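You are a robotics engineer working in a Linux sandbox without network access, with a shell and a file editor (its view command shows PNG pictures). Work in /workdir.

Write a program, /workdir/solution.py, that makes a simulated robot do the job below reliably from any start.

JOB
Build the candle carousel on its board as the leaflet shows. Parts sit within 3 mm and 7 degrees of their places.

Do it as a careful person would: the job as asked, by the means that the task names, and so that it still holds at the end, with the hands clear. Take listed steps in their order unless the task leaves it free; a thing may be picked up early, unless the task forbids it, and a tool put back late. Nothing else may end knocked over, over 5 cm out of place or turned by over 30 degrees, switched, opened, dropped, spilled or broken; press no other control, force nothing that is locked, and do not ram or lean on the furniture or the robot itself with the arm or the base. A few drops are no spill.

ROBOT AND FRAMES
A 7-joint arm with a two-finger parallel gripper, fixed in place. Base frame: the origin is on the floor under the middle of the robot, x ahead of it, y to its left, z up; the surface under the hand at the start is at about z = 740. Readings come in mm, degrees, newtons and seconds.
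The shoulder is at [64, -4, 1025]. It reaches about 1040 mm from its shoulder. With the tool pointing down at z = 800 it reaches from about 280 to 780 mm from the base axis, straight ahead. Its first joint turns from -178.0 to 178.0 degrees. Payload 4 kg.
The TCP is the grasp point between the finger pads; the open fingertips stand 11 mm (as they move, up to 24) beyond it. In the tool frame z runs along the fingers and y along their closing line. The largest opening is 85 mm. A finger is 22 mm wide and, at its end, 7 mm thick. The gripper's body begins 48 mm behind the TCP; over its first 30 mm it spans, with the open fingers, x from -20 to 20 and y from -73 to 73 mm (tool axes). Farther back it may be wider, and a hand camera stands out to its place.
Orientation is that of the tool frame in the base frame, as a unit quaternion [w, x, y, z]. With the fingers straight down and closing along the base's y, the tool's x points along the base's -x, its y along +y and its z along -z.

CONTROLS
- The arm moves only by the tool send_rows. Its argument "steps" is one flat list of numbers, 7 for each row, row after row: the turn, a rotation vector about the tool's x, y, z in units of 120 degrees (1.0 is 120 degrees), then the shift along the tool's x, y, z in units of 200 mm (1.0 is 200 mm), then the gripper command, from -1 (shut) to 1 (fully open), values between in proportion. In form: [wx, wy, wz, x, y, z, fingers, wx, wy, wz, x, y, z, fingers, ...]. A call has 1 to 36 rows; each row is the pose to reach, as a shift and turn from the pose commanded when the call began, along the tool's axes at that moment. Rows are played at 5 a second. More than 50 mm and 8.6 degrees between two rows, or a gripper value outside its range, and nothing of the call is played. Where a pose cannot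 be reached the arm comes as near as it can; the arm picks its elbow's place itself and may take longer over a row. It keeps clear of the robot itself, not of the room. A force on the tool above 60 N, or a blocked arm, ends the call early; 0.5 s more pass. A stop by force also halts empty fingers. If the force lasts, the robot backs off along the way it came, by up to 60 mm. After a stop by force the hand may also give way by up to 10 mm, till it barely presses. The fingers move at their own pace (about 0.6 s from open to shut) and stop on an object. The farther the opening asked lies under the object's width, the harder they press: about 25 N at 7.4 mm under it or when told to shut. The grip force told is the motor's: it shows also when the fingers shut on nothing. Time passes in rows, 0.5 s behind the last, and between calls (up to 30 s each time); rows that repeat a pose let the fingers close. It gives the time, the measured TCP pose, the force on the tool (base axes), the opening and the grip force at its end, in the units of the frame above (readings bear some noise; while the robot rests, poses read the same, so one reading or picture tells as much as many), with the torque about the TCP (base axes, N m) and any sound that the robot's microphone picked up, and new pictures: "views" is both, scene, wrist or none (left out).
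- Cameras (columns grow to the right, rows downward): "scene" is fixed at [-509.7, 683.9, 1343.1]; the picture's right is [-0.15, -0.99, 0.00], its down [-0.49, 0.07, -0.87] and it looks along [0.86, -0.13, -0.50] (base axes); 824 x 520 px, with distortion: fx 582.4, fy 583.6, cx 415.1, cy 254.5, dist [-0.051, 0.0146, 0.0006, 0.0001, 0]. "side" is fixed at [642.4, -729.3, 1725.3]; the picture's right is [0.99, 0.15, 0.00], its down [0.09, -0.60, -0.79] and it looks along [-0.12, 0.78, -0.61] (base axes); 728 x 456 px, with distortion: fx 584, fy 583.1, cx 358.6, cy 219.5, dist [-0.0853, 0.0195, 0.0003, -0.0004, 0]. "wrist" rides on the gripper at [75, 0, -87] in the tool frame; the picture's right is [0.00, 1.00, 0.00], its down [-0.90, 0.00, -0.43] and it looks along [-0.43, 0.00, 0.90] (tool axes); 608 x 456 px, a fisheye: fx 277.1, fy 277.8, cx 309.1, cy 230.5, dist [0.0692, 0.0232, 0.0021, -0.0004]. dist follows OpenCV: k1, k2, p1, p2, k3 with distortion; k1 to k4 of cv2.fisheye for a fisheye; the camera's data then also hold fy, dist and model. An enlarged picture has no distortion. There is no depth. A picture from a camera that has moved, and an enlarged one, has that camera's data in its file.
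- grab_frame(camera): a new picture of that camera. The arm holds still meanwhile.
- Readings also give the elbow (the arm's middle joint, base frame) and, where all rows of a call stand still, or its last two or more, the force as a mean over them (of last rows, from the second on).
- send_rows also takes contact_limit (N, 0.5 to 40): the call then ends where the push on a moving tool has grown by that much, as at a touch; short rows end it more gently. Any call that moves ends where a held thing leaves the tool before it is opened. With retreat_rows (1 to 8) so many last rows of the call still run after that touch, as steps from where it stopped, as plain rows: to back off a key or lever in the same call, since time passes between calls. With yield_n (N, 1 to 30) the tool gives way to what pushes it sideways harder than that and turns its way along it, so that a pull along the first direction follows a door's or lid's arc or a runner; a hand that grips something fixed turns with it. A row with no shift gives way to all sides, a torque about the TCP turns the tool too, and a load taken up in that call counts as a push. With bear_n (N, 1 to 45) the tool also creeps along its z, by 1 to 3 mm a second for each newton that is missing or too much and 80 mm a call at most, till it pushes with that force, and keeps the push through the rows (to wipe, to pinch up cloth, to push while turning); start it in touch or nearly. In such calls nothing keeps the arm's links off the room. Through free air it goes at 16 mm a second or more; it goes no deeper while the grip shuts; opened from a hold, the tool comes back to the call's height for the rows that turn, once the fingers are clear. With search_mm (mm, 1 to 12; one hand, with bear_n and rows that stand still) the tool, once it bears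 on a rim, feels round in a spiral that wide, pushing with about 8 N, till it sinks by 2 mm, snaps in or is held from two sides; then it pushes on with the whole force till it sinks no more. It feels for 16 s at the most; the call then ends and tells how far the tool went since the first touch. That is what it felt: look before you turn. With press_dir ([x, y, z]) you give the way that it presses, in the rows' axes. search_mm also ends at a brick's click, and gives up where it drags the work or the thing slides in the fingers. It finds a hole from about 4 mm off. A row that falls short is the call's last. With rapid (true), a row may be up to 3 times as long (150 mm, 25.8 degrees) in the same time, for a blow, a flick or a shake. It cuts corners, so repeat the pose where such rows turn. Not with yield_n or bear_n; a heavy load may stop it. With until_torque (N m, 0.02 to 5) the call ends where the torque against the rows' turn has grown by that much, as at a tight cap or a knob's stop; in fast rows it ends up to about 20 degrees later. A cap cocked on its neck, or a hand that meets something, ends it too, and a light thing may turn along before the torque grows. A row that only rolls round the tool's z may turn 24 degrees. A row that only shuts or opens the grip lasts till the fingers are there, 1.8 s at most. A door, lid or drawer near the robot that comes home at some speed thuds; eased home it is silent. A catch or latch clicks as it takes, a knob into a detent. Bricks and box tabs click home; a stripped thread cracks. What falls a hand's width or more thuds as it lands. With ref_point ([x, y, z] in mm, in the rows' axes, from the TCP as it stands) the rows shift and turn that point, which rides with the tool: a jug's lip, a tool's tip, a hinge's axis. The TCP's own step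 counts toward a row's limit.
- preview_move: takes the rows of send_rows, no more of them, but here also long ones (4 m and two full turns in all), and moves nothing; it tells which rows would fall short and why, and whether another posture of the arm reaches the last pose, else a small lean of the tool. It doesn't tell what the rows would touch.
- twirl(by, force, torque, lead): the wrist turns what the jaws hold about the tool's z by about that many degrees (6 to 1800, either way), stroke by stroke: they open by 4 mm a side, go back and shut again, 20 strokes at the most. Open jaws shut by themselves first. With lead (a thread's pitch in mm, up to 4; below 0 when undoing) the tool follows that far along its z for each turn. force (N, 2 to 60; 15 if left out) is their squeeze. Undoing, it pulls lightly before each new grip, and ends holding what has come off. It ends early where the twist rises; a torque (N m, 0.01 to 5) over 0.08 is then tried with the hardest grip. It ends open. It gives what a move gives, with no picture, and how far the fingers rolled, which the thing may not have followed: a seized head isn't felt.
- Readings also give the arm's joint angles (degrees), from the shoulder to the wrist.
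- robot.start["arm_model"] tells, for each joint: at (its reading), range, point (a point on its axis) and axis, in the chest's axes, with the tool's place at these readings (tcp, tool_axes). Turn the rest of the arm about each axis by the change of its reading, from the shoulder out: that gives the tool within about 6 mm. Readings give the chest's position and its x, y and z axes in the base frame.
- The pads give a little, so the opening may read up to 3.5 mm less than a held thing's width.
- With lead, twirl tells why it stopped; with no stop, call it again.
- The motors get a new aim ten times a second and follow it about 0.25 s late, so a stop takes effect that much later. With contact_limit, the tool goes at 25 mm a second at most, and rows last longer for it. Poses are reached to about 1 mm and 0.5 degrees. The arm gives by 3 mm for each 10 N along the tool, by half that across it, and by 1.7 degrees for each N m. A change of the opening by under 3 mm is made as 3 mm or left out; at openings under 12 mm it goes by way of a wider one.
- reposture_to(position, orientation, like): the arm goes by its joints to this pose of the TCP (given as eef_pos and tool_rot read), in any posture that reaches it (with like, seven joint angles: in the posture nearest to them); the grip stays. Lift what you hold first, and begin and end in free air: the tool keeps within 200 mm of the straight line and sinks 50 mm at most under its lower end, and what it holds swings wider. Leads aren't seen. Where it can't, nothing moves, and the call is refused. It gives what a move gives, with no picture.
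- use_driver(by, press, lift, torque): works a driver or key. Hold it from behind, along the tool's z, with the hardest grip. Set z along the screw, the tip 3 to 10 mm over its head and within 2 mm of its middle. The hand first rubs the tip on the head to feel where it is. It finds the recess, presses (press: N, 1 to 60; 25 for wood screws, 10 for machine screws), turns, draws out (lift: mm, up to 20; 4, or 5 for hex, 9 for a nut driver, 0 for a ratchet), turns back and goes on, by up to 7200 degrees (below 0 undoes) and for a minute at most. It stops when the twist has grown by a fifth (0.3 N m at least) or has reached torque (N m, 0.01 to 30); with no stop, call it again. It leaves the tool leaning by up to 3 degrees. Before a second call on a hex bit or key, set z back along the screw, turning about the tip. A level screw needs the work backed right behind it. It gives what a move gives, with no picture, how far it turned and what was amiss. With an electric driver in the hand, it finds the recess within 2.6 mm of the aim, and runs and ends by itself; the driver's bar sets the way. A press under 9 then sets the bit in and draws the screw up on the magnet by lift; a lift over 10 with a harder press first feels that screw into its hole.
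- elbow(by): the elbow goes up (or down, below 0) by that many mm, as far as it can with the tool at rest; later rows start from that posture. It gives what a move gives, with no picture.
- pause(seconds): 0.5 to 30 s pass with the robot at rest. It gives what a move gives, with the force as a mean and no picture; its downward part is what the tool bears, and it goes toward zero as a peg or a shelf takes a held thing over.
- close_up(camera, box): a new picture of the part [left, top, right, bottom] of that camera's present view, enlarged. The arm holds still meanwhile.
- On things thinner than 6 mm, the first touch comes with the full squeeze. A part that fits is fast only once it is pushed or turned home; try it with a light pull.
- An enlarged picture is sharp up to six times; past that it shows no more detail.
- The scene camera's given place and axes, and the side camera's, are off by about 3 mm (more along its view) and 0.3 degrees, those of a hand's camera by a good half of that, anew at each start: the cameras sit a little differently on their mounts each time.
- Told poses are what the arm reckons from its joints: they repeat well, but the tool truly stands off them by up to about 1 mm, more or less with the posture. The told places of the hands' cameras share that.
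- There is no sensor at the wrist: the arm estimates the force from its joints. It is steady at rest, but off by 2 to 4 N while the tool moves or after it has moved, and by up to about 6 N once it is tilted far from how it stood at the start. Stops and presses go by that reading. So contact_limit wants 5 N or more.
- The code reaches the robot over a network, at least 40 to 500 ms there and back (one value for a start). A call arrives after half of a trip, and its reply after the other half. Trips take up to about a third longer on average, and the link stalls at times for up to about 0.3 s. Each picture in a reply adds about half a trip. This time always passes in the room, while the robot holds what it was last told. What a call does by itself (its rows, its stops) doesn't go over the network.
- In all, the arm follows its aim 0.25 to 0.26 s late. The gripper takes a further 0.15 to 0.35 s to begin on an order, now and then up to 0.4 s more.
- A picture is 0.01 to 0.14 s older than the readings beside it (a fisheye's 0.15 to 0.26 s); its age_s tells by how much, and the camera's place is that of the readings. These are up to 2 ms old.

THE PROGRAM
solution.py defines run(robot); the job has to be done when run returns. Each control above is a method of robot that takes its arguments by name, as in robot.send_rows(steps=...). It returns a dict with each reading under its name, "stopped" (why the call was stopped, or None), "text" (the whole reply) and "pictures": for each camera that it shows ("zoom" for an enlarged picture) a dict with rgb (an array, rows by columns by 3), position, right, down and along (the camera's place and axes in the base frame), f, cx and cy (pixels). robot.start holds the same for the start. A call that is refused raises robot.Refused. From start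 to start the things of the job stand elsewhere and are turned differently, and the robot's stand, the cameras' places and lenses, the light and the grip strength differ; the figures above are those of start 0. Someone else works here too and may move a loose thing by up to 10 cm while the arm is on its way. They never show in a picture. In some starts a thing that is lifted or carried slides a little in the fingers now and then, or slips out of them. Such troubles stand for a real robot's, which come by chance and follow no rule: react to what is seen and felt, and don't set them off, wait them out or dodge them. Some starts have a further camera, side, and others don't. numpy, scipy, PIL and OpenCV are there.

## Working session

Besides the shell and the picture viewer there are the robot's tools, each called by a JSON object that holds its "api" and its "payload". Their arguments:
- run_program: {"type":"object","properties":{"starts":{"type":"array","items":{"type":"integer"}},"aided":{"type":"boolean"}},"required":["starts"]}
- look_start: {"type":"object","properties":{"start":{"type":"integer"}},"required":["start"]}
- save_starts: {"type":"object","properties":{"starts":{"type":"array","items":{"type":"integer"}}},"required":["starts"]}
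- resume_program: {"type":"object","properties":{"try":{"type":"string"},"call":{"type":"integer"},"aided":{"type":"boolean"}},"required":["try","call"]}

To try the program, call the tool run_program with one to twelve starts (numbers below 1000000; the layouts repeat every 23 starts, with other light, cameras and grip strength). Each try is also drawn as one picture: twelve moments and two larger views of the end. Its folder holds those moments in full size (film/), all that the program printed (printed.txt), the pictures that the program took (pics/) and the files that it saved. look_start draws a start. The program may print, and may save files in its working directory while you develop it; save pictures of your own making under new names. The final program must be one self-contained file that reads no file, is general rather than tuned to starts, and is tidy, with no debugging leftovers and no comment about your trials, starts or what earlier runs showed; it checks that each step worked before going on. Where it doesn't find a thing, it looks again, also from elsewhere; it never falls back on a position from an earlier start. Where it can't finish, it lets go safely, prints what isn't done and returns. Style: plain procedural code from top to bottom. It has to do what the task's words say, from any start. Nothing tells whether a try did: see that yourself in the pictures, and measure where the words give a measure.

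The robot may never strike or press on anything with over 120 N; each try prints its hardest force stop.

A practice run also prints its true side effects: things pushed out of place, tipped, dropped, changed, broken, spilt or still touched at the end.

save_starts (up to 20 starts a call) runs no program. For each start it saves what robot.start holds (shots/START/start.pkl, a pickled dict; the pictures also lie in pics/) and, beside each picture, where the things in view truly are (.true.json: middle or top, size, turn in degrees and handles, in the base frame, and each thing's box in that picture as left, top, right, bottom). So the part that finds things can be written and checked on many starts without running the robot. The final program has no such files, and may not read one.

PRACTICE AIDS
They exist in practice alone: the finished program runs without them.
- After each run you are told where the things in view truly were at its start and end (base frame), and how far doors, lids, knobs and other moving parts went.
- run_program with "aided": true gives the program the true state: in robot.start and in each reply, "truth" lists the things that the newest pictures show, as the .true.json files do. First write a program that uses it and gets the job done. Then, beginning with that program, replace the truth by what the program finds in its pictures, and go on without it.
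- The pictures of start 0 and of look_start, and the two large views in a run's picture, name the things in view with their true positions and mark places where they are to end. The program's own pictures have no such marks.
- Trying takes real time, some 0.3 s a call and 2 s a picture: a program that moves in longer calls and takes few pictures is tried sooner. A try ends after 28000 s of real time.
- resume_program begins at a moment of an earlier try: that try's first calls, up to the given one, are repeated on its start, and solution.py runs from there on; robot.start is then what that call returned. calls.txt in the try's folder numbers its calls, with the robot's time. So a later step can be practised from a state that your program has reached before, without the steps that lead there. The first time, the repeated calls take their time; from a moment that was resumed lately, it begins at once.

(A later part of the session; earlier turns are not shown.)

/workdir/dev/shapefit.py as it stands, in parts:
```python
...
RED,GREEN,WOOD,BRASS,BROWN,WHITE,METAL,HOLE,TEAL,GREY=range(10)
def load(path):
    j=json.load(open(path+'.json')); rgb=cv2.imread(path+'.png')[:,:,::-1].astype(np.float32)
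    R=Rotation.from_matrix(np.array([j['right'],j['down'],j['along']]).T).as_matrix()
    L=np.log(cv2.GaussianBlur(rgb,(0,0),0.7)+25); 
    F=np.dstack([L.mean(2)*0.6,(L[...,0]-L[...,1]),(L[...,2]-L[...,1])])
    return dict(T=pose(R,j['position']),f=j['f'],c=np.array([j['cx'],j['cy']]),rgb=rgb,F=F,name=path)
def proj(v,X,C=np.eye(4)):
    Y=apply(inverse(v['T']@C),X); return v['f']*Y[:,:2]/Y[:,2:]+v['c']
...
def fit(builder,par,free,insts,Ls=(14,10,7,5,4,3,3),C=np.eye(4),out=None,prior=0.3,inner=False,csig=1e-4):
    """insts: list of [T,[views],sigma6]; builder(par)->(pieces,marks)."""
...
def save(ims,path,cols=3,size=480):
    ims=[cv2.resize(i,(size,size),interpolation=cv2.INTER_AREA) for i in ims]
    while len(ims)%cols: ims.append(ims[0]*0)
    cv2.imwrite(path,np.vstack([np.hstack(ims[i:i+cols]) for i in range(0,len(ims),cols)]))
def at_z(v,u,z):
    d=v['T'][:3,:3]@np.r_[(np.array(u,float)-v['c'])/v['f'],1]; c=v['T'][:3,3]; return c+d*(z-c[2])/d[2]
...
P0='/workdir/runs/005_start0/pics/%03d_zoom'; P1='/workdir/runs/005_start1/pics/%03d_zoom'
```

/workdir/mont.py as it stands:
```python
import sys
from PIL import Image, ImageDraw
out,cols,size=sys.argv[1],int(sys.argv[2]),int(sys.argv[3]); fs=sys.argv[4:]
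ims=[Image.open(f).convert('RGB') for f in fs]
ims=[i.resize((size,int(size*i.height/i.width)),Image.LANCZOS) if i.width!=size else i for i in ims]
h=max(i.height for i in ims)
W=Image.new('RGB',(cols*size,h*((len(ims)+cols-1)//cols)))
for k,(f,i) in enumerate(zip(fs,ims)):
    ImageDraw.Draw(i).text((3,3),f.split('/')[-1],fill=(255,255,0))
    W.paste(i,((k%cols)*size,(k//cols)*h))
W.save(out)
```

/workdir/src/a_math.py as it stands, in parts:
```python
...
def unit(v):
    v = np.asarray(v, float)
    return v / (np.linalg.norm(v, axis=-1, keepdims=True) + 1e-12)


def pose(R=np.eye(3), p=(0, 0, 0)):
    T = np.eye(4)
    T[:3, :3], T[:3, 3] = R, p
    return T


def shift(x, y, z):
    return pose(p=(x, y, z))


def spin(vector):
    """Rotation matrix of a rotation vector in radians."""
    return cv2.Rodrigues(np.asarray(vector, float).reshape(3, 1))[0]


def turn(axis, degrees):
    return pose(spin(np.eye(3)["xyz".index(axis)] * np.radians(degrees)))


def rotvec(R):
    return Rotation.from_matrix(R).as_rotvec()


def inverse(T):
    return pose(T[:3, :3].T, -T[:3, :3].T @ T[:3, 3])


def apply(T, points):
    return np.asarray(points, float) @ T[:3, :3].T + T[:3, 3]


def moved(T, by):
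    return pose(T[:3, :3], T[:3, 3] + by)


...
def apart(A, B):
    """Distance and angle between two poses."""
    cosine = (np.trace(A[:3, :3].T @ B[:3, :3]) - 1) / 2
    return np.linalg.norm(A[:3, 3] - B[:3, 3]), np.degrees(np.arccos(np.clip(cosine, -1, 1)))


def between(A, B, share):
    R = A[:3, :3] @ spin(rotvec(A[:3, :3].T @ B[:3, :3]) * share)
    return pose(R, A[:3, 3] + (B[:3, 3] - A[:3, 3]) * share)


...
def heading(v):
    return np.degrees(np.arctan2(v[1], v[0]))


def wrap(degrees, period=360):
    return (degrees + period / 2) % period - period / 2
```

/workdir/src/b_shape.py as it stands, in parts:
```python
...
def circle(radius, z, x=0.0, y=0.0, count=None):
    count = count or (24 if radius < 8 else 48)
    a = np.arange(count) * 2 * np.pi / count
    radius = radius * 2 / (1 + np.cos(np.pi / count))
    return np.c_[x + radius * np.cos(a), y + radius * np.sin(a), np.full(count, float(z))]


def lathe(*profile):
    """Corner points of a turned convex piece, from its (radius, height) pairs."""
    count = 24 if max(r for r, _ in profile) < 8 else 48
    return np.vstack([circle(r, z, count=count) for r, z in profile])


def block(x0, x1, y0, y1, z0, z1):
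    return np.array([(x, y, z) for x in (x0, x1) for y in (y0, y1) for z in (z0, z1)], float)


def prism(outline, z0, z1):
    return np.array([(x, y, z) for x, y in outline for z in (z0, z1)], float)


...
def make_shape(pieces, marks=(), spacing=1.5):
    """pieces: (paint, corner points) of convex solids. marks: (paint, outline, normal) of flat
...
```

View /workdir/v/a.png

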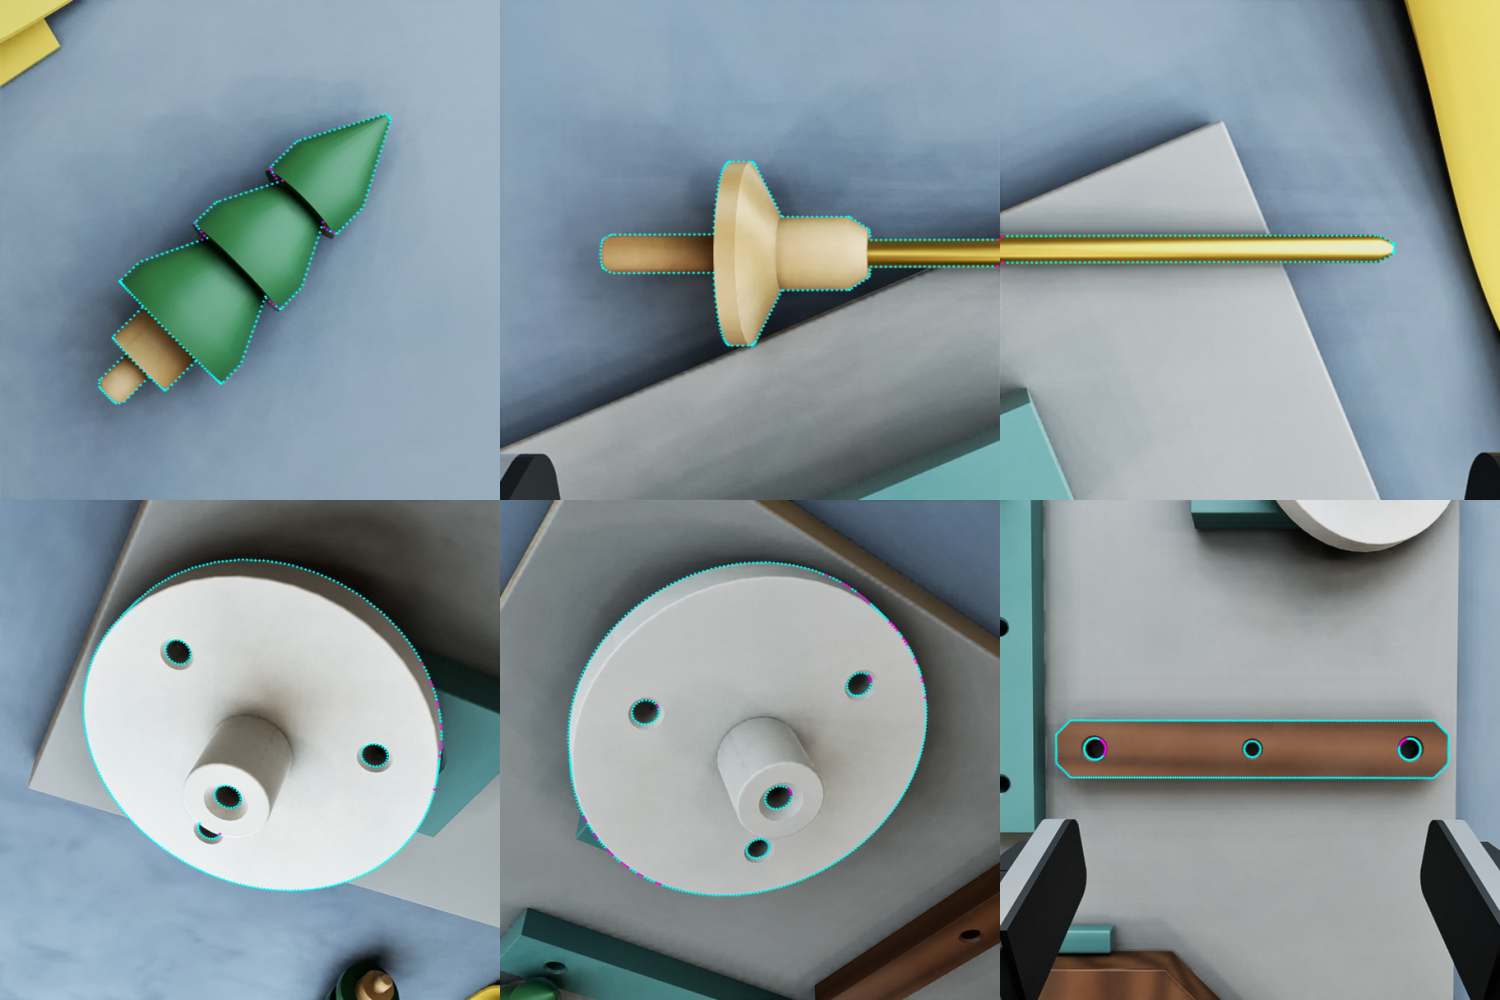

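```bash
cd /workdir; cat >> dev/shapefit.py <<'E'
def tri(vs,us):
    A=0;b=0
    for v,u in zip(vs,us):
        Tc=v['T']@C; d=unit(Tc[:3,:3]@np.r_[(np.array(u,float)-v['c'])/v['f'],1]); M=np.eye(3)-np.outer(d,d); A=A+M; b=b+M@Tc[:3,3]
    return np.linalg.solve(A,b)
E
cat > dev/f3.py <<'E'
exec(open('/workdir/dev/shapefit.py').read())
C=np.load('/workdir/dev/C.npy'); ims=[]
def hub(p):
    mk=[(HOLE,apply(turn('z',a),[(p['x0'],-p['w'],p['h']-p['c']),(p['x1'],-p['w'],p['h']-p['c']),(p['x1'],p['w'],p['h']-p['c']),(p['x0'],p['w'],p['h']-p['c'])]),UP) for a in range(0,360,60)]
    return [(RED,lathe((p['r'],0),(p['r'],p['h']))),(RED,lathe((p['rb'],p['h']),(p['rb'],p['z1']),(p['rn'],p['z2']))),(RED,lathe((p['rn'],p['z2']),(p['rf'],p['z3']),(.8,52)))],mk
par=dict(r=29.5,h=14,x0=15.8,x1=25.5,w=2.7,c=1.5,rb=9,z1=34,rn=3.5,z2=39,rf=5.7,z3=44)
v,v1=load(P0%46),load(P0%51)
for yaw in (110,):
  par,im=fit(hub,par,list(par),[[shift(294.5,526,752.3)@turn('z',yaw),[v,v1],[3,3,.5,.1,.1,3]]],C=C,Ls=(16,14,10,7,5,4,3,3),inner=True); ims+=im
def tea(p):
    return [(METAL,lathe((p['r'],0),(p['r'],p['h']))),(WHITE,lathe((.6,p['h']),(.6,p['H'])))],[(RED,circle(p['rw'],p['hw']),UP)]
par=dict(r=19,h=15,H=18,rw=18.4,hw=15)
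par,im=fit(tea,par,list(par),[[shift(239.7,417,752.3),[load(P0%71),load(P0%76)],[3,3,.5,.1,.1,3]]],C=C,Ls=(24,16,14,10,7,5,4,3,3)); ims+=im[1:]
def post(p):
    return [(WOOD,lathe((5,0),(5,11))),(RED,lathe((p['r'],p['z0']),(p['r'],p['z1']),(p['rn'],p['z2']))),(RED,lathe((p['rn'],p['z2']),(p['rs'],p['z3']),(p['rs'],p['z4']),(p['rn'],p['z5']))),
      (RED,lathe((p['rn'],p['z5']),(p['r'],p['z6']),(p['r'],p['z7']))),(WOOD,lathe((p['rp'],p['z7']),(p['rp'],140.8),(p['rp']-.8,142)))],[]
par=dict(r=9,z0=11,z1=21,z2=26,rn=7,rs=8,z3=31,z4=111,z5=116,z6=120,z7=129,rp=4)
v=load(P0%81); w=load(P1%17)
par,im=fit(post,par,list(par),[[shift(621.5,396,761),[v],[1,1,.3,.2,.2,3]],[shift(667.5,350,761),[v],[1,1,.3,.2,.2,3]]],C=C,Ls=(14,10,7,5,4,3,3)); ims+=im[1:]
def vane(p):
    o=[(p['b0'],p['w0']),(p['b1'],p['w1']),(p['b2'],p['w2']),(p['b3'],p['w3']),(p['b4'],p['w4']),(p['b5'],0)]
    o=o+[(x,-y) for x,y in o[-2::-1]]
    blade=apply(shift(0,0,p['zb'])@turn('x',p['pitch']),prism(o,-p['t'],p['t']))
    peg=np.vstack([block(-p['px'],p['px'],-p['py'],p['py'],-p['pl']+1,0),block(-p['px']+.7,p['px']-.7,-p['py']+.7,p['py']-.7,-p['pl'],-p['pl']+.1)])
    return [(WOOD,block(p['x0'],p['x1'],-p['w'],p['w'],0,p['h'])),(WOOD,peg),(WOOD,blade)],[]
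par=dict(x0=-5.5,x1=25,w=4.3,h=10,px=4.5,py=2.4,pl=11,b0=22,w0=5,b1=89,w1=18.5,b2=93,w2=18,b3=97,w3=15,b4=100.3,w4=7.5,b5=101.5,zb=5,pitch=30,t=1.25)
v,v1,v2=load(P0%56),load(P0%61),load(P0%66)
a=at_z(v2,(45,304),778); b=at_z(v2,(557,300),773); print(a,b)
Tr=shift(*a)@turn('z',45)@turn('y',2)@shift(5.5,0,-10)
best=[]
for pitch in (30,-30):
  for roll in (79,-79):
    par['pitch']=pitch
    T=shift(168,624,763)@turn('z',152)@turn('x',roll)@shift(-48,0,-2)
    sh=make_shape(*vane(par)); print(pitch,roll,proj(v,apply(T,[[0,0,-11],[101,0,5]]),C).round(),apply(T,sh['corners'])[:,2].min().round(1),apply(T,[0,0,0]).round(1))
np.save('/workdir/dev/Tr.npy',Tr)
print(tri([v,v1],[(560,276),(70,336)]),tri([v,v1],[(73,382),(552,255)]),tri([v,v1],[(413,327),(207,334)]))
save(ims,'/workdir/v/a.png',4,450)
E
python3 dev/f3.py
```

```text
median res px 0.84 {'r': 29.82, 'h': 15.81, 'x0': 15.9, 'x1': 25.94, 'w': 2.5, 'c': 1.81, 'rb': 8.85, 'z1': 35.48, 'rn': 3.14, 'z2': 39.03, 'rf': 5.69, 'z3': 45.31}
  mid [294.35 525.58 778.64] org [294.35 525.59 752.64] z [-0. -0.  1.] x [-0.346  0.938  0.   ]
median res px 0.47 {'r': 18.13, 'h': 17.55, 'H': 18.95, 'rw': 18.14, 'hw': 17.51}
  mid [239.24 416.63 762.11] org [239.24 416.63 752.66] z [-0. -0.  1.] x [1. 0. 0.]
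median res px 0.15 {'r': 8.77, 'z0': 12.88, 'z1': 21.65, 'z2': 26.52, 'rn': 7.97, 'rs': 7.72, 'z3': 30.98, 'z4': 110.97, 'z5': 116.13, 'z6': 119.04, 'z7': 127.82, 'rp': 3.92}
  mid [621.24 395.82 831.9 ] org [621.29 395.72 760.9 ] z [-0.001  0.001  1.   ] x [ 1.    -0.001  0.001]
  mid [667.52 349.86 831.85] org [667.53 349.76 760.85] z [-0.     0.001  1.   ] x [ 1.    -0.002  0.   ]
[255.12297842 642.13825124 778.        ] [329.66335248 717.58482565 773.        ]
30 79 [[535. 291.]
 [ 72. 358.]] 745.7 [209.5 599.7 762.6]
30 -79 [[502. 180.]
 [ 81. 384.]] 748.8 [211.3 603.2 762.6]
-30 79 [[535. 291.]
 [ 72. 358.]] 748.8 [209.5 599.7 762.6]
-30 -79 [[502. 180.]
 [ 81. 384.]] 745.7 [211.3 603.2 762.6]
[209.87898444 589.4695642  763.64775772] [120.8641093  647.07308064 770.95252872] [178.78849005 605.90502734 775.41495395]
```

View /workdir/v/a.png

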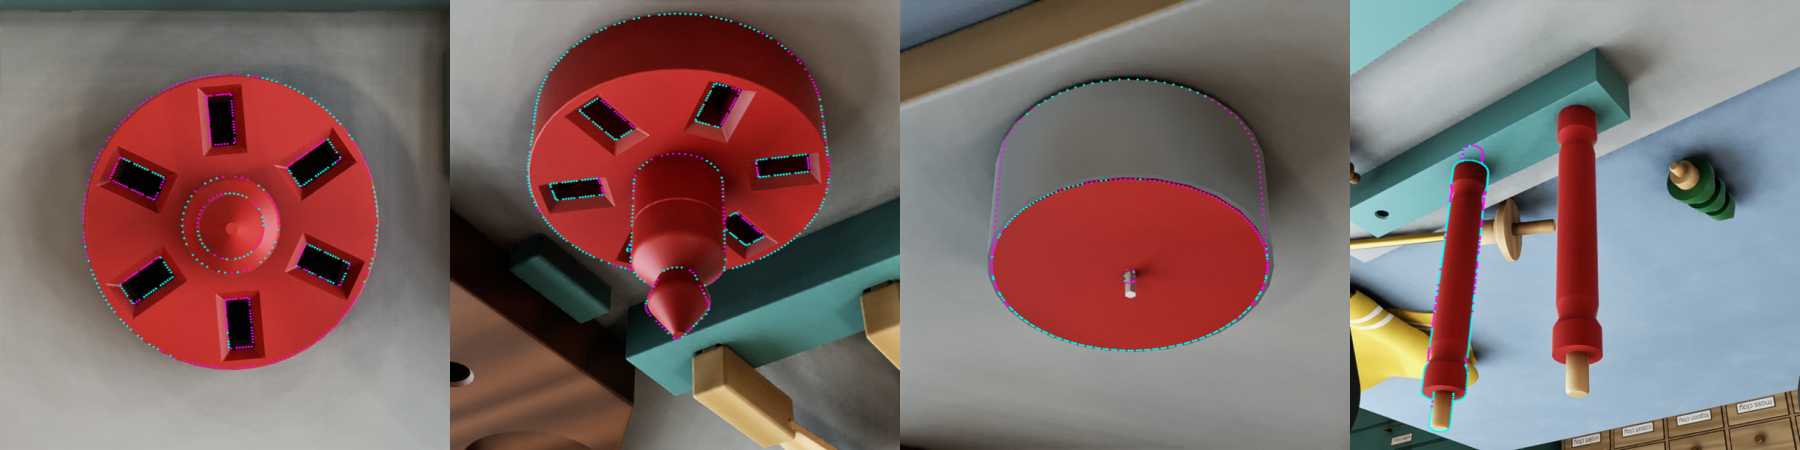

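```bash
cd /workdir; cat > dev/f4.py <<'E'
exec(open('/workdir/dev/shapefit.py').read())
C=np.load('/workdir/dev/C.npy'); ims=[]
s=open('/workdir/dev/f3.py').read(); exec(s[s.index('def vane'):s.index('v,v1,v2=load')])
par.update(pitch=35,w1=21,w2=20.5,w3=17,w4=9,w0=6,b0=22,zb=6)
v,v1,v2=load(P0%56),load(P0%61),load(P0%66); v3=load(P0%66)
Tr=np.load('/workdir/dev/Tr.npy')
T=shift(167.5,624,763.5)@turn('z',152)@turn('x',-79)@shift(-48,0,-4)
I=[[T,[v],[3,3,3,5,5,5]],[T.copy(),[v1],[3,3,3,5,5,5]],[Tr,[v2],[3,3,1,2,2,3]],[moved(Tr,[32.5,-32.5,0]),[v3],[3,3,1,2,2,3]]]
free=[k for k in par if k not in('px','b0','b1','b2','b3','b4')]
I2=[[T,[v,v1],[3,3,3,5,5,5]]]+I[2:]
par,im=fit(vane,par,free,I2,C=C,Ls=(24,24,20,16,14,10,7,5,4,3,3),prior=0.1)
par,im=fit(vane,par,[k for k in par if k!='b5'],I2,C=C,Ls=(7,5,4,3,3),prior=0.5); ims+=im
sh=make_shape(*vane(par)); print(sh['corners'].min(0),sh['corners'].max(0)); print([apply(i[0],sh['corners'])[:,2].min() for i in I2])
print(np.degrees(np.arccos(I2[0][0][2,2])))
save(ims[:3],'/workdir/v/a.png',3,560)
# rectified board views
B=shift(419.1,434,0)@turn('z',-45)
def rect(v,z,B,x0,x1,y0,y1,s=2):
    xs,ys=np.meshgrid(np.arange(x0,x1,1/s),np.arange(y1,y0,-1/s)); X=apply(B,np.c_[xs.ravel(),ys.ravel(),np.full(xs.size,z)])
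    u=proj(v,X).reshape(*xs.shape,2).astype(np.float32); return cv2.remap(v['rgb'],u[...,0],u[...,1],cv2.INTER_LINEAR)[:,:,::-1].astype(np.uint8)
def bp(v,u,z,B): return apply(inverse(B),at_z(v,u,z))[:2].round(1)
B1=moved(B,[-35.36,-106.07,0]); w=load(P1%17)
print('postrack top',[bp(w,u,774,B1) for u in [(75,206),(128,191),(110,233),(214,493),(165,505)]])
print('treerack top',[bp(w,u,764,B1) for u in [(283,153),(265,193),(296,308),(327,421),(359,450),(313,461)]])
print('ttrack top',[bp(w,u,768,B1) for u in [(392,102),(483,77),(506,166),(416,191),(450,133)]])
print('board',bp(w,(2,120),752,B1),bp(w,(575,2),752,B1),bp(load(P0%9),(449,230),752,B))
print('vane slot',bp(v2,(84,91),766,B),bp(v2,(23,91),766,B),bp(v2,(124,91),766,B), apply(inverse(B),I2[1][0][:3,3]),apply(inverse(B),I2[2][0][:3,3]))
print('post',apply(inverse(B),[[621.3,395.7,0],[667.5,349.8,0]]))
E
python3 dev/f4.py; python3 mont.py v/b.png 2 608 runs/005_start1/pics/021_zoom.png runs/003_start0/pics/003_zoom.png
```

```text
median res px 0.28 {'x0': -5.13, 'x1': 27.98, 'w': 4.87, 'h': 11.68, 'py': 1.4, 'pl': 14.29, 'w0': 5.52, 'w1': 19.65, 'w2': 19.37, 'w3': 15.83, 'w4': 8.59, 'b5': 102.21, 'zb': 5.87, 'pitch': 28.7, 't': 0.7}
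  mid [167.02 623.21 762.76] org [209.94 601.   757.76] z [-0.447 -0.872  0.2  ] x [-0.876  0.472  0.099]
  mid [292.18 679.4  768.07] org [257.58 645.31 768.99] z [0.039 0.012 0.999] x [ 0.712  0.702 -0.036]
  mid [325.11 646.9  767.2 ] org [290.39 612.95 768.34] z [0.035 0.022 0.999] x [ 0.714  0.699 -0.04 ]
median res px 0.26 {'x0': -5.04, 'x1': 28.12, 'w': 4.83, 'h': 11.64, 'px': 4.5, 'py': 1.37, 'pl': 14.3, 'b0': 22.0, 'w0': 5.52, 'b1': 89.45, 'w1': 19.73, 'b2': 93.05, 'w2': 19.3, 'b3': 96.7, 'w3': 16.44, 'b4': 100.53, 'w4': 8.12, 'zb': 5.82, 'pitch': 28.26, 't': 0.7}
  mid [167.09 623.21 762.69] org [209.98 600.93 757.67] z [-0.446 -0.871  0.206] x [-0.876  0.472  0.1  ]
  mid [292.11 679.42 768.21] org [257.49 645.32 769.27] z [0.046 0.006 0.999] x [ 0.712  0.701 -0.037]
  mid [325.02 646.92 767.3 ] org [290.27 612.97 768.63] z [0.041 0.019 0.999] x [ 0.715  0.698 -0.043]
[ -5.03679439 -17.70954613 -14.29709722] [102.20588435  17.70954613  15.78062663]
[np.float64(752.3949796505689), np.float64(754.8242102795987), np.float64(754.1737171535387)]
78.0974752738833
postrack top [array([316.8, 130.4]), array([317.1, 101.2]), array([298.3, 116.4]), array([149.7, 100.2]), array([150.2, 127.4])]
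treerack top [array([317.3,  16.7]), array([299. ,  31.8]), array([234. ,  31.9]), array([169.1,  31.6]), array([148.9,  18.7]), array([149.6,  44.9])]
ttrack top [array([327.4, -46.7]), array([327.5, -97.1]), array([278.5, -97.2]), array([278.2, -47.1]), array([303.4, -72.6])]
board [379.1 164.5] [ 358.5 -163.5] [379.7 164. ]
vane slot [-308.7   36.7] [-308.7   23.5] [-308.7   45.3] [-263.70092743   35.15611877  769.2650149 ] [-217.64725868   35.45238855  768.62827763]
post [[170.05918088 115.89480144   0.        ]
 [235.18371542 116.10693347   0.        ]]
```

View /workdir/v/a.png

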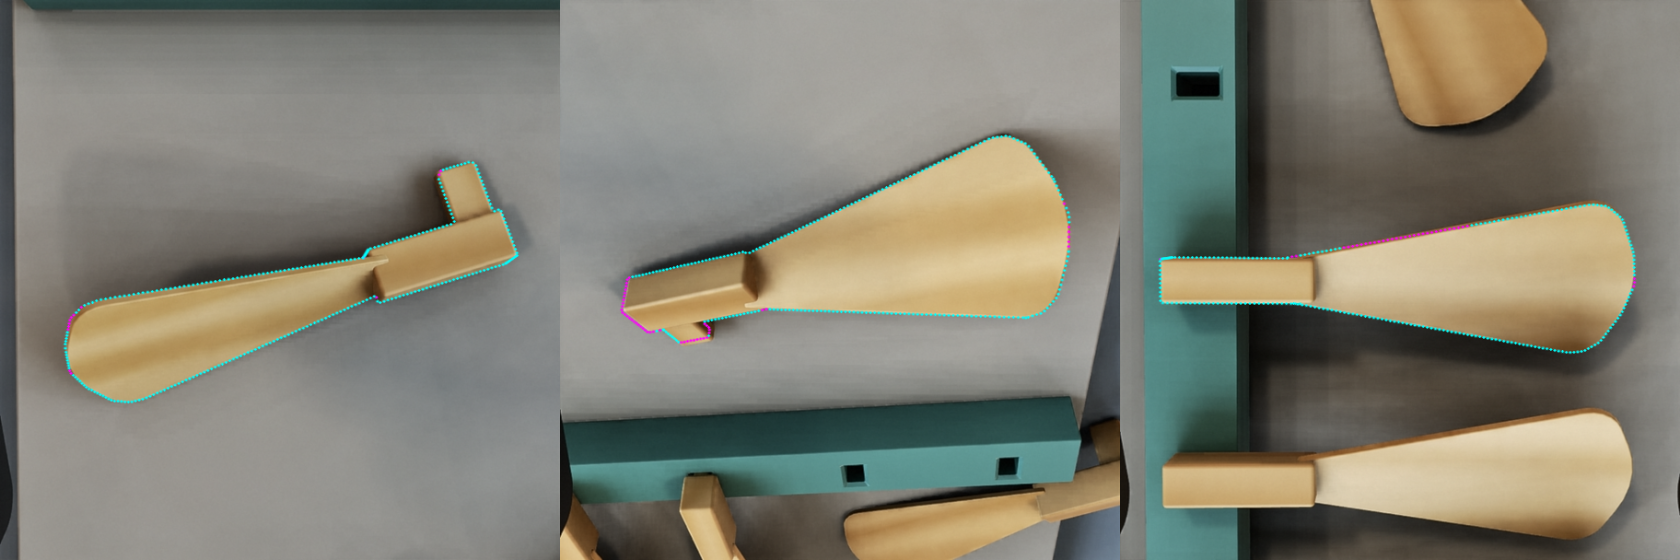

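```bash
cd /workdir
python3 - <<'E'
import pickle,numpy as np,json,glob
exec(open('/workdir/src/a_math.py').read())
pts={}
for s in range(20):
    st=pickle.load(open(f'/workdir/shots/{s}/start.pkl','rb')); c=st['pictures']['wrist']; q=st['tool_rot']
    T=pose(Rotation.from_quat([*q[1:],q[0]]).as_matrix(),st['eef_pos']); M=inverse(T)@pose(np.array([c['right'],c['down'],c['along']]).T,c['position'])
    if s<8: print(s,M[:3,3].round(1),M[:3,2].round(3),M[:3,0].round(3),c['f'],c['cx'],c['cy'],c['rgb'].shape,c['dist'])
    th={}
    for f in glob.glob(f'/workdir/shots/{s}/pics/*.true.json'):
        for t in json.load(open(f))['things']: th[(t['name'],tuple(t['centre']))]=t
    P=sorted([t['centre'] for t in th.values() if 'post' in t['name']]); yaw=[t['yaw'] for t in th.values() if 'post' in t['name']]
    yaw=-45 if yaw[0]>-60 else -90
    B=shift(*np.mean(P,0)[:2],0)@turn('z',yaw)@shift(-202.5,-116,0)
    if s<20: print('   base',B[:2,3].round(),np.hypot(*B[:2,3]).round(),yaw,end='\n' if s<8 else '')
    for t in th.values(): pts.setdefault(t['name'],[]).append([*apply(inverse(B),t['centre'])[:2],np.hypot(t['centre'][0]-60,t['centre'][1])])
print()
for k,v in pts.items(): print(k,np.min(v,0).round(),np.max(v,0).round())
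E
cat > src/e_arm.py <<'E'


# ---------------------------------------------------------------- the arm

def learn_arm():
    """Link lengths, from the arm's model with all joints turned back to zero."""
    start = S["robot"].start
    model = start["arm_model"]
    points = np.array(model["point"] + [model["tcp"]], float) + start["chest position"]
    for k in range(6, -1, -1):
        R = spin(unit(model["axis"][k]) * -np.radians(model["at"][k]))
        points[k + 1:] = (points[k + 1:] - points[k]) @ R.T + points[k]
    heights = points[:, 2]
    S["arm"] = dict(shoulder=np.array([*points[0, :2], heights[1]]), side=points[5, 1] - points[0, 1],
                    upper=heights[3] - heights[1], fore=heights[5] - heights[3], hand=heights[7] - heights[5])


def joints_for(T):
    """Joint angles of the elbow-up posture with the tool at T; None where the arm is too short."""
    arm = S["arm"]
    upper, fore = arm["upper"], arm["fore"]
    x, y, z = T[:3, 3] - arm["hand"] * T[:3, 2] - arm["shoulder"]
    out = np.sqrt(max(x * x + y * y - arm["side"] ** 2, 1.0))
    cosine = (out * out + z * z - upper ** 2 - fore ** 2) / (2 * upper * fore)
    if abs(cosine) >= 1:
        return None
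    q4 = np.arccos(cosine)
    q1 = np.arctan2(y, x) - np.arctan2(arm["side"], out)
    q2 = np.arctan2(out, z) - np.arctan2(fore * np.sin(q4), upper + fore * cosine)
    M = (spin([0, 0, q1]) @ spin([0, q2 + q4, 0])).T @ T[:3, :3]
    q5, q6 = -np.arctan2(M[1, 2], M[0, 2]), np.arccos(np.clip(M[2, 2], -1, 1))
    return np.degrees([q1, q2, 0, q4, q5, q6, -np.arctan2(-M[2, 1], M[2, 0])])


def tool_for(q):
    arm = S["arm"]
    return (shift(*arm["shoulder"]) @ turn("z", q[0]) @ shift(0, arm["side"], 0) @ turn("y", q[1])
            @ shift(0, 0, arm["upper"]) @ turn("y", q[3]) @ shift(0, 0, arm["fore"]) @ turn("z", -q[4])
            @ turn("y", q[5]) @ turn("z", 180 - q[6]) @ shift(0, 0, arm["hand"]))


def ease(T):
    """How many degrees the nearest joint has left to its working limit at this tool pose."""
    q = joints_for(T)
    if q is None:
        return -90.0
    return min(q[3] - 14, 141 - q[3], 105 - abs(q[4]), q[5] - 14, 113 - q[5], 166 - abs(q[6]))


def take_reading(reply):
    w, x, y, z = reply["tool_rot"]
    S["reading"] = reply
    S["tool"] = pose(Rotation.from_quat([x, y, z, w]).as_matrix(), reply["eef_pos"])
    log("reading", reply["time"], S["tool"][:3, 3], reply["wrist_force"], reply["opening"], reply["grasp_force"], reply["joint angles"], reply["stopped"], [l for l in reply["text"].split("\n") if l.split(":")[0] not in QUIET])  # DBG
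    return reply


def rows_for(start, poses):
    rows = []
    for T in poses:
        step = inverse(start) @ T
        rows += [*np.degrees(rotvec(step[:3, :3])) / 120, *step[:3, 3] / 200, S["width"] / 42.5 - 1]
    return [float(v) for v in rows]


def play(poses, **options):
    """Sends tool poses as rows, in as many calls as needed. False when a call was cut short."""
    while poses:
        count = 1
        while count < min(36, len(poses)) and apart(S["aim"], poses[count])[1] < 160:
            count += 1
        now, poses = poses[:count], poses[count:]
        extra = {k: v for k, v in options.items() if k != "views" or not poses}
        reply = take_reading(S["robot"].send_rows(steps=rows_for(S["aim"], now), **extra))
        distance, degrees = apart(S["tool"], now[-1])
        log("   aim error", (S["tool"][:3, 3] - now[-1][:3, 3]).round(1), round(degrees, 2), len(now), extra)  # DBG
        if reply["stopped"] or distance > 12 or degrees > 4:
            S["aim"] = S["tool"]
            return False
        S["aim"] = now[-1]
    return True


def paced(poses, speed, rate=8.0):
    """Rows along a path of poses, at most speed (mm) and rate (degrees) apart, eased at both ends."""
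    gaps = [apart(a, b) for a, b in zip(poses, poses[1:])]
    clock = np.r_[0, np.cumsum([max(d / speed, a / rate) + 1e-9 for d, a in gaps])]
    count = int(np.ceil(clock[-1]))
    steps = np.ones(count) if count < 3 else np.r_[0.5, np.ones(count - 1), 0.5]
    rows = []
    for t in np.cumsum(steps) / steps.sum() * clock[-1]:
        k = min(np.searchsorted(clock, t), len(gaps))
        rows.append(between(poses[k - 1], poses[k], (t - clock[k - 1]) / (clock[k] - clock[k - 1])))
    return rows


def move(T, speed=40.0, rest=0, **options):
    """A straight move, then so many rows at rest."""
    return play(paced([S["aim"], T], speed) + [T] * rest, **options)


def set_fingers(width, rest=3):
    S["width"] = float(np.clip(width, 0, 85))
    play([S["aim"]] * rest)


def sweep(A, B):
    """Tool poses from A to B with all joints turning evenly."""
    a, b = joints_for(A), joints_for(B)
    if a is None or b is None:
        return None
    if apart(A, S["aim"])[1] < 20:
        a[6] = S["reading"]["joint angles"][6] + wrap(a[6] - S["reading"]["joint angles"][6])
    count = int(max(np.abs(b - a).max() / 10, apart(A, B)[0] / 30)) + 2
    return [A] + [tool_for(a + (b - a) * k / count) for k in range(1, count)] + [B]
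E
cat > dev/cap1.py <<'E'
import pickle
for f in ('a_math','e_arm'): exec(open(f'/workdir/src/{f}.py').read())
S={}
QUIET=('time','eef_pos','tool_rot','wrist_force','mean force','moment','opening','grasp_force','joint angles','elbow','chest position','chest axes',"joints allow a turn about the tool's z of")
LOG=open('log.txt','w')
def log(*a): print(*a,file=LOG,flush=True)
def down(p,az,tilt=0):
    """tool x toward az, fingers leaning toward az by tilt"""
    return shift(*p)@turn('z',az)@turn('y',-tilt)@turn('x',180)
def go(T,rest=3,**kw):
    if ease(T)<0: log('unreach',T[:3,3],joints_for(T)); return False
    return play(paced(sweep(S['aim'],T),45)+[T]*rest,**kw)
def run(robot):
    S['robot']=robot; take_reading(robot.start); S['aim']=S['tool']; S['width']=85; learn_arm(); log(S['arm'],joints_for(S['tool']),tool_for(joints_for(S['tool']))-S['tool'])
    th=robot.start['truth']; P=[t['centre'] for t in th if 'post' in t['name']]; yaw=-45 if [t['yaw'] for t in th if 'post' in t['name']][0]>-60 else -90
    B=shift(*np.mean(P,0)[:2],0)@turn('z',yaw)@shift(-202.5,-116,0)
    D=dict(B=B,truth={},pics=[])
    def keep(tag,r):
        for t in r.get('truth',[]): D['truth'][(t['name'],tuple(t['centre']))]=t
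        for k,p in r['pictures'].items():
            q={a:b for a,b in p.items() if a!='rgb'}; q.update(tag=tag,cam=k,tool=S['tool'],opening=S['reading']['opening'],jpg=cv2.imencode('.png',p['rgb'])[1]); D['pics'].append(q)
    def zoom(tag,box): keep(tag,robot.close_up(camera='wrist',box=box))
    keep('start',robot.start)
    # fingers
    zoom('open',[170,215,450,400])
    set_fingers(0,5); zoom('shut',[259,235,359,335])
    set_fingers(45,4); zoom('half',[219,225,399,345])
    set_fingers(85,3)
    b=B[:3,3]; az=heading(b-[60,0,0])
    for i,(x,y) in enumerate([(0,-60),(-150,-110),(-320,-110),(-300,60),(-100,60),(150,130),(380,110),(380,-100),(170,-110)]):
        c=apply(B,[x,y,0]); a=heading(c-[60,0,0]); r=np.hypot(c[0]-60,c[1]); u=unit(c-[60,0,0])
        for tilt in (0,10,20,30,40):
            T=down(np.array([60,0,0])+u*max(r-75-tilt*3,330)+[0,0,975],a,tilt)
            if ease(T)>3: break
        if go(T,views='wrist'): keep('survey',S['reading'])
    for da,tilt in ((0,0),(-90,20),(90,20),(150,0)):
        T=down(b+[0,0,930],az+da,tilt); T=moved(T,(b+[0,0,768]-T[:3,3]-T[:3,2]*(162/np.cos(np.radians(tilt)))))
        T=moved(T,-T[:3,0]*15)
        if go(T,rest=4):
            zoom('base',[189,110,429,350])
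    pickle.dump(D,open('data.pkl','wb'))
E
cp dev/cap1.py solution.py
```

```text
0 [ 75.8  -0.  -87.4] [-0.43  -0.001  0.903] [-0.001  1.     0.   ] 277.1 309.1 230.5 (456, 608, 3) [ 0.0692  0.0232  0.0021 -0.0004]
   base [420. 434.] 604.0 -45
1 [ 76.    0.3 -87.6] [-0.43   0.     0.903] [-0.001  1.    -0.001] 277.1 309.1 230.5 (456, 608, 3) [ 0.0692  0.0232  0.0021 -0.0004]
   base [385. 328.] 506.0 -45
2 [ 75.9   0.4 -87.6] [-0.432 -0.002  0.902] [-0.001  1.     0.002] 277.1 309.1 230.5 (456, 608, 3) [ 0.0692  0.0232  0.0021 -0.0004]
   base [454. 110.] 467.0 -90
3 [ 74.5  -0.5 -87.8] [-0.429 -0.001  0.903] [0.    1.    0.001] 277.1 309.1 230.5 (456, 608, 3) [ 0.0692  0.0232  0.0021 -0.0004]
   base [454. -40.] 456.0 -90
4 [ 76.2   0.2 -88. ] [-0.431 -0.     0.902] [0. 1. 0.] 277.1 309.1 230.5 (456, 608, 3) [ 0.0692  0.0232  0.0021 -0.0004]
   base [455. 399.] 605.0 -45
5 [ 74.4   0.5 -87.5] [-0.432 -0.     0.902] [-0.001  1.     0.   ] 277.1 309.1 230.5 (456, 608, 3) [ 0.0692  0.0232  0.0021 -0.0004]
   base [454. -40.] 456.0 -90
6 [ 75.9   0.2 -87.4] [-0.431  0.     0.902] [0.002 1.    0.   ] 277.1 309.1 230.5 (456, 608, 3) [ 0.0692  0.0232  0.0021 -0.0004]
   base [349. 364.] 504.0 -45
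7 [ 76.2  -0.8 -87.6] [-0.43   0.     0.903] [-0.001  1.    -0.001] 277.1 309.1 230.5 (456, 608, 3) [ 0.0692  0.0232  0.0021 -0.0004]
   base [455. 328.] 561.0 -45
   base [385. 399.] 554.0 -45   base [420. 434.] 604.0 -45   base [456. 328.] 562.0 -45   base [420. 434.] 604.0 -45   base [420. 293.] 512.0 -45   base [385. 399.] 554.0 -45   base [504.  60.] 508.0 -90   base [385. 399.] 554.0 -45   base [454.  10.] 454.0 -90   base [350. 434.] 558.0 -45   base [314. 399.] 508.0 -45   base [455. 399.] 605.0 -45
carousel tealight [-394. -180.  219.] [-10. 181. 714.]
carousel post [170. 116. 514.] [235. 116. 716.]
carousel turntable [ 262. -155.  395.] [391. -12. 637.]
little tree [ 137. -172.  317.] [463. 250. 830.]
carousel beam [ 137. -140.  294.] [203. -74. 520.]
carousel spindle [138. -49. 478.] [371. 252. 796.]
carousel hub [-229. -179.  347.] [  4. -21. 589.]
carousel vane [-377. -180.  390.] [-262.  153.  797.]
```

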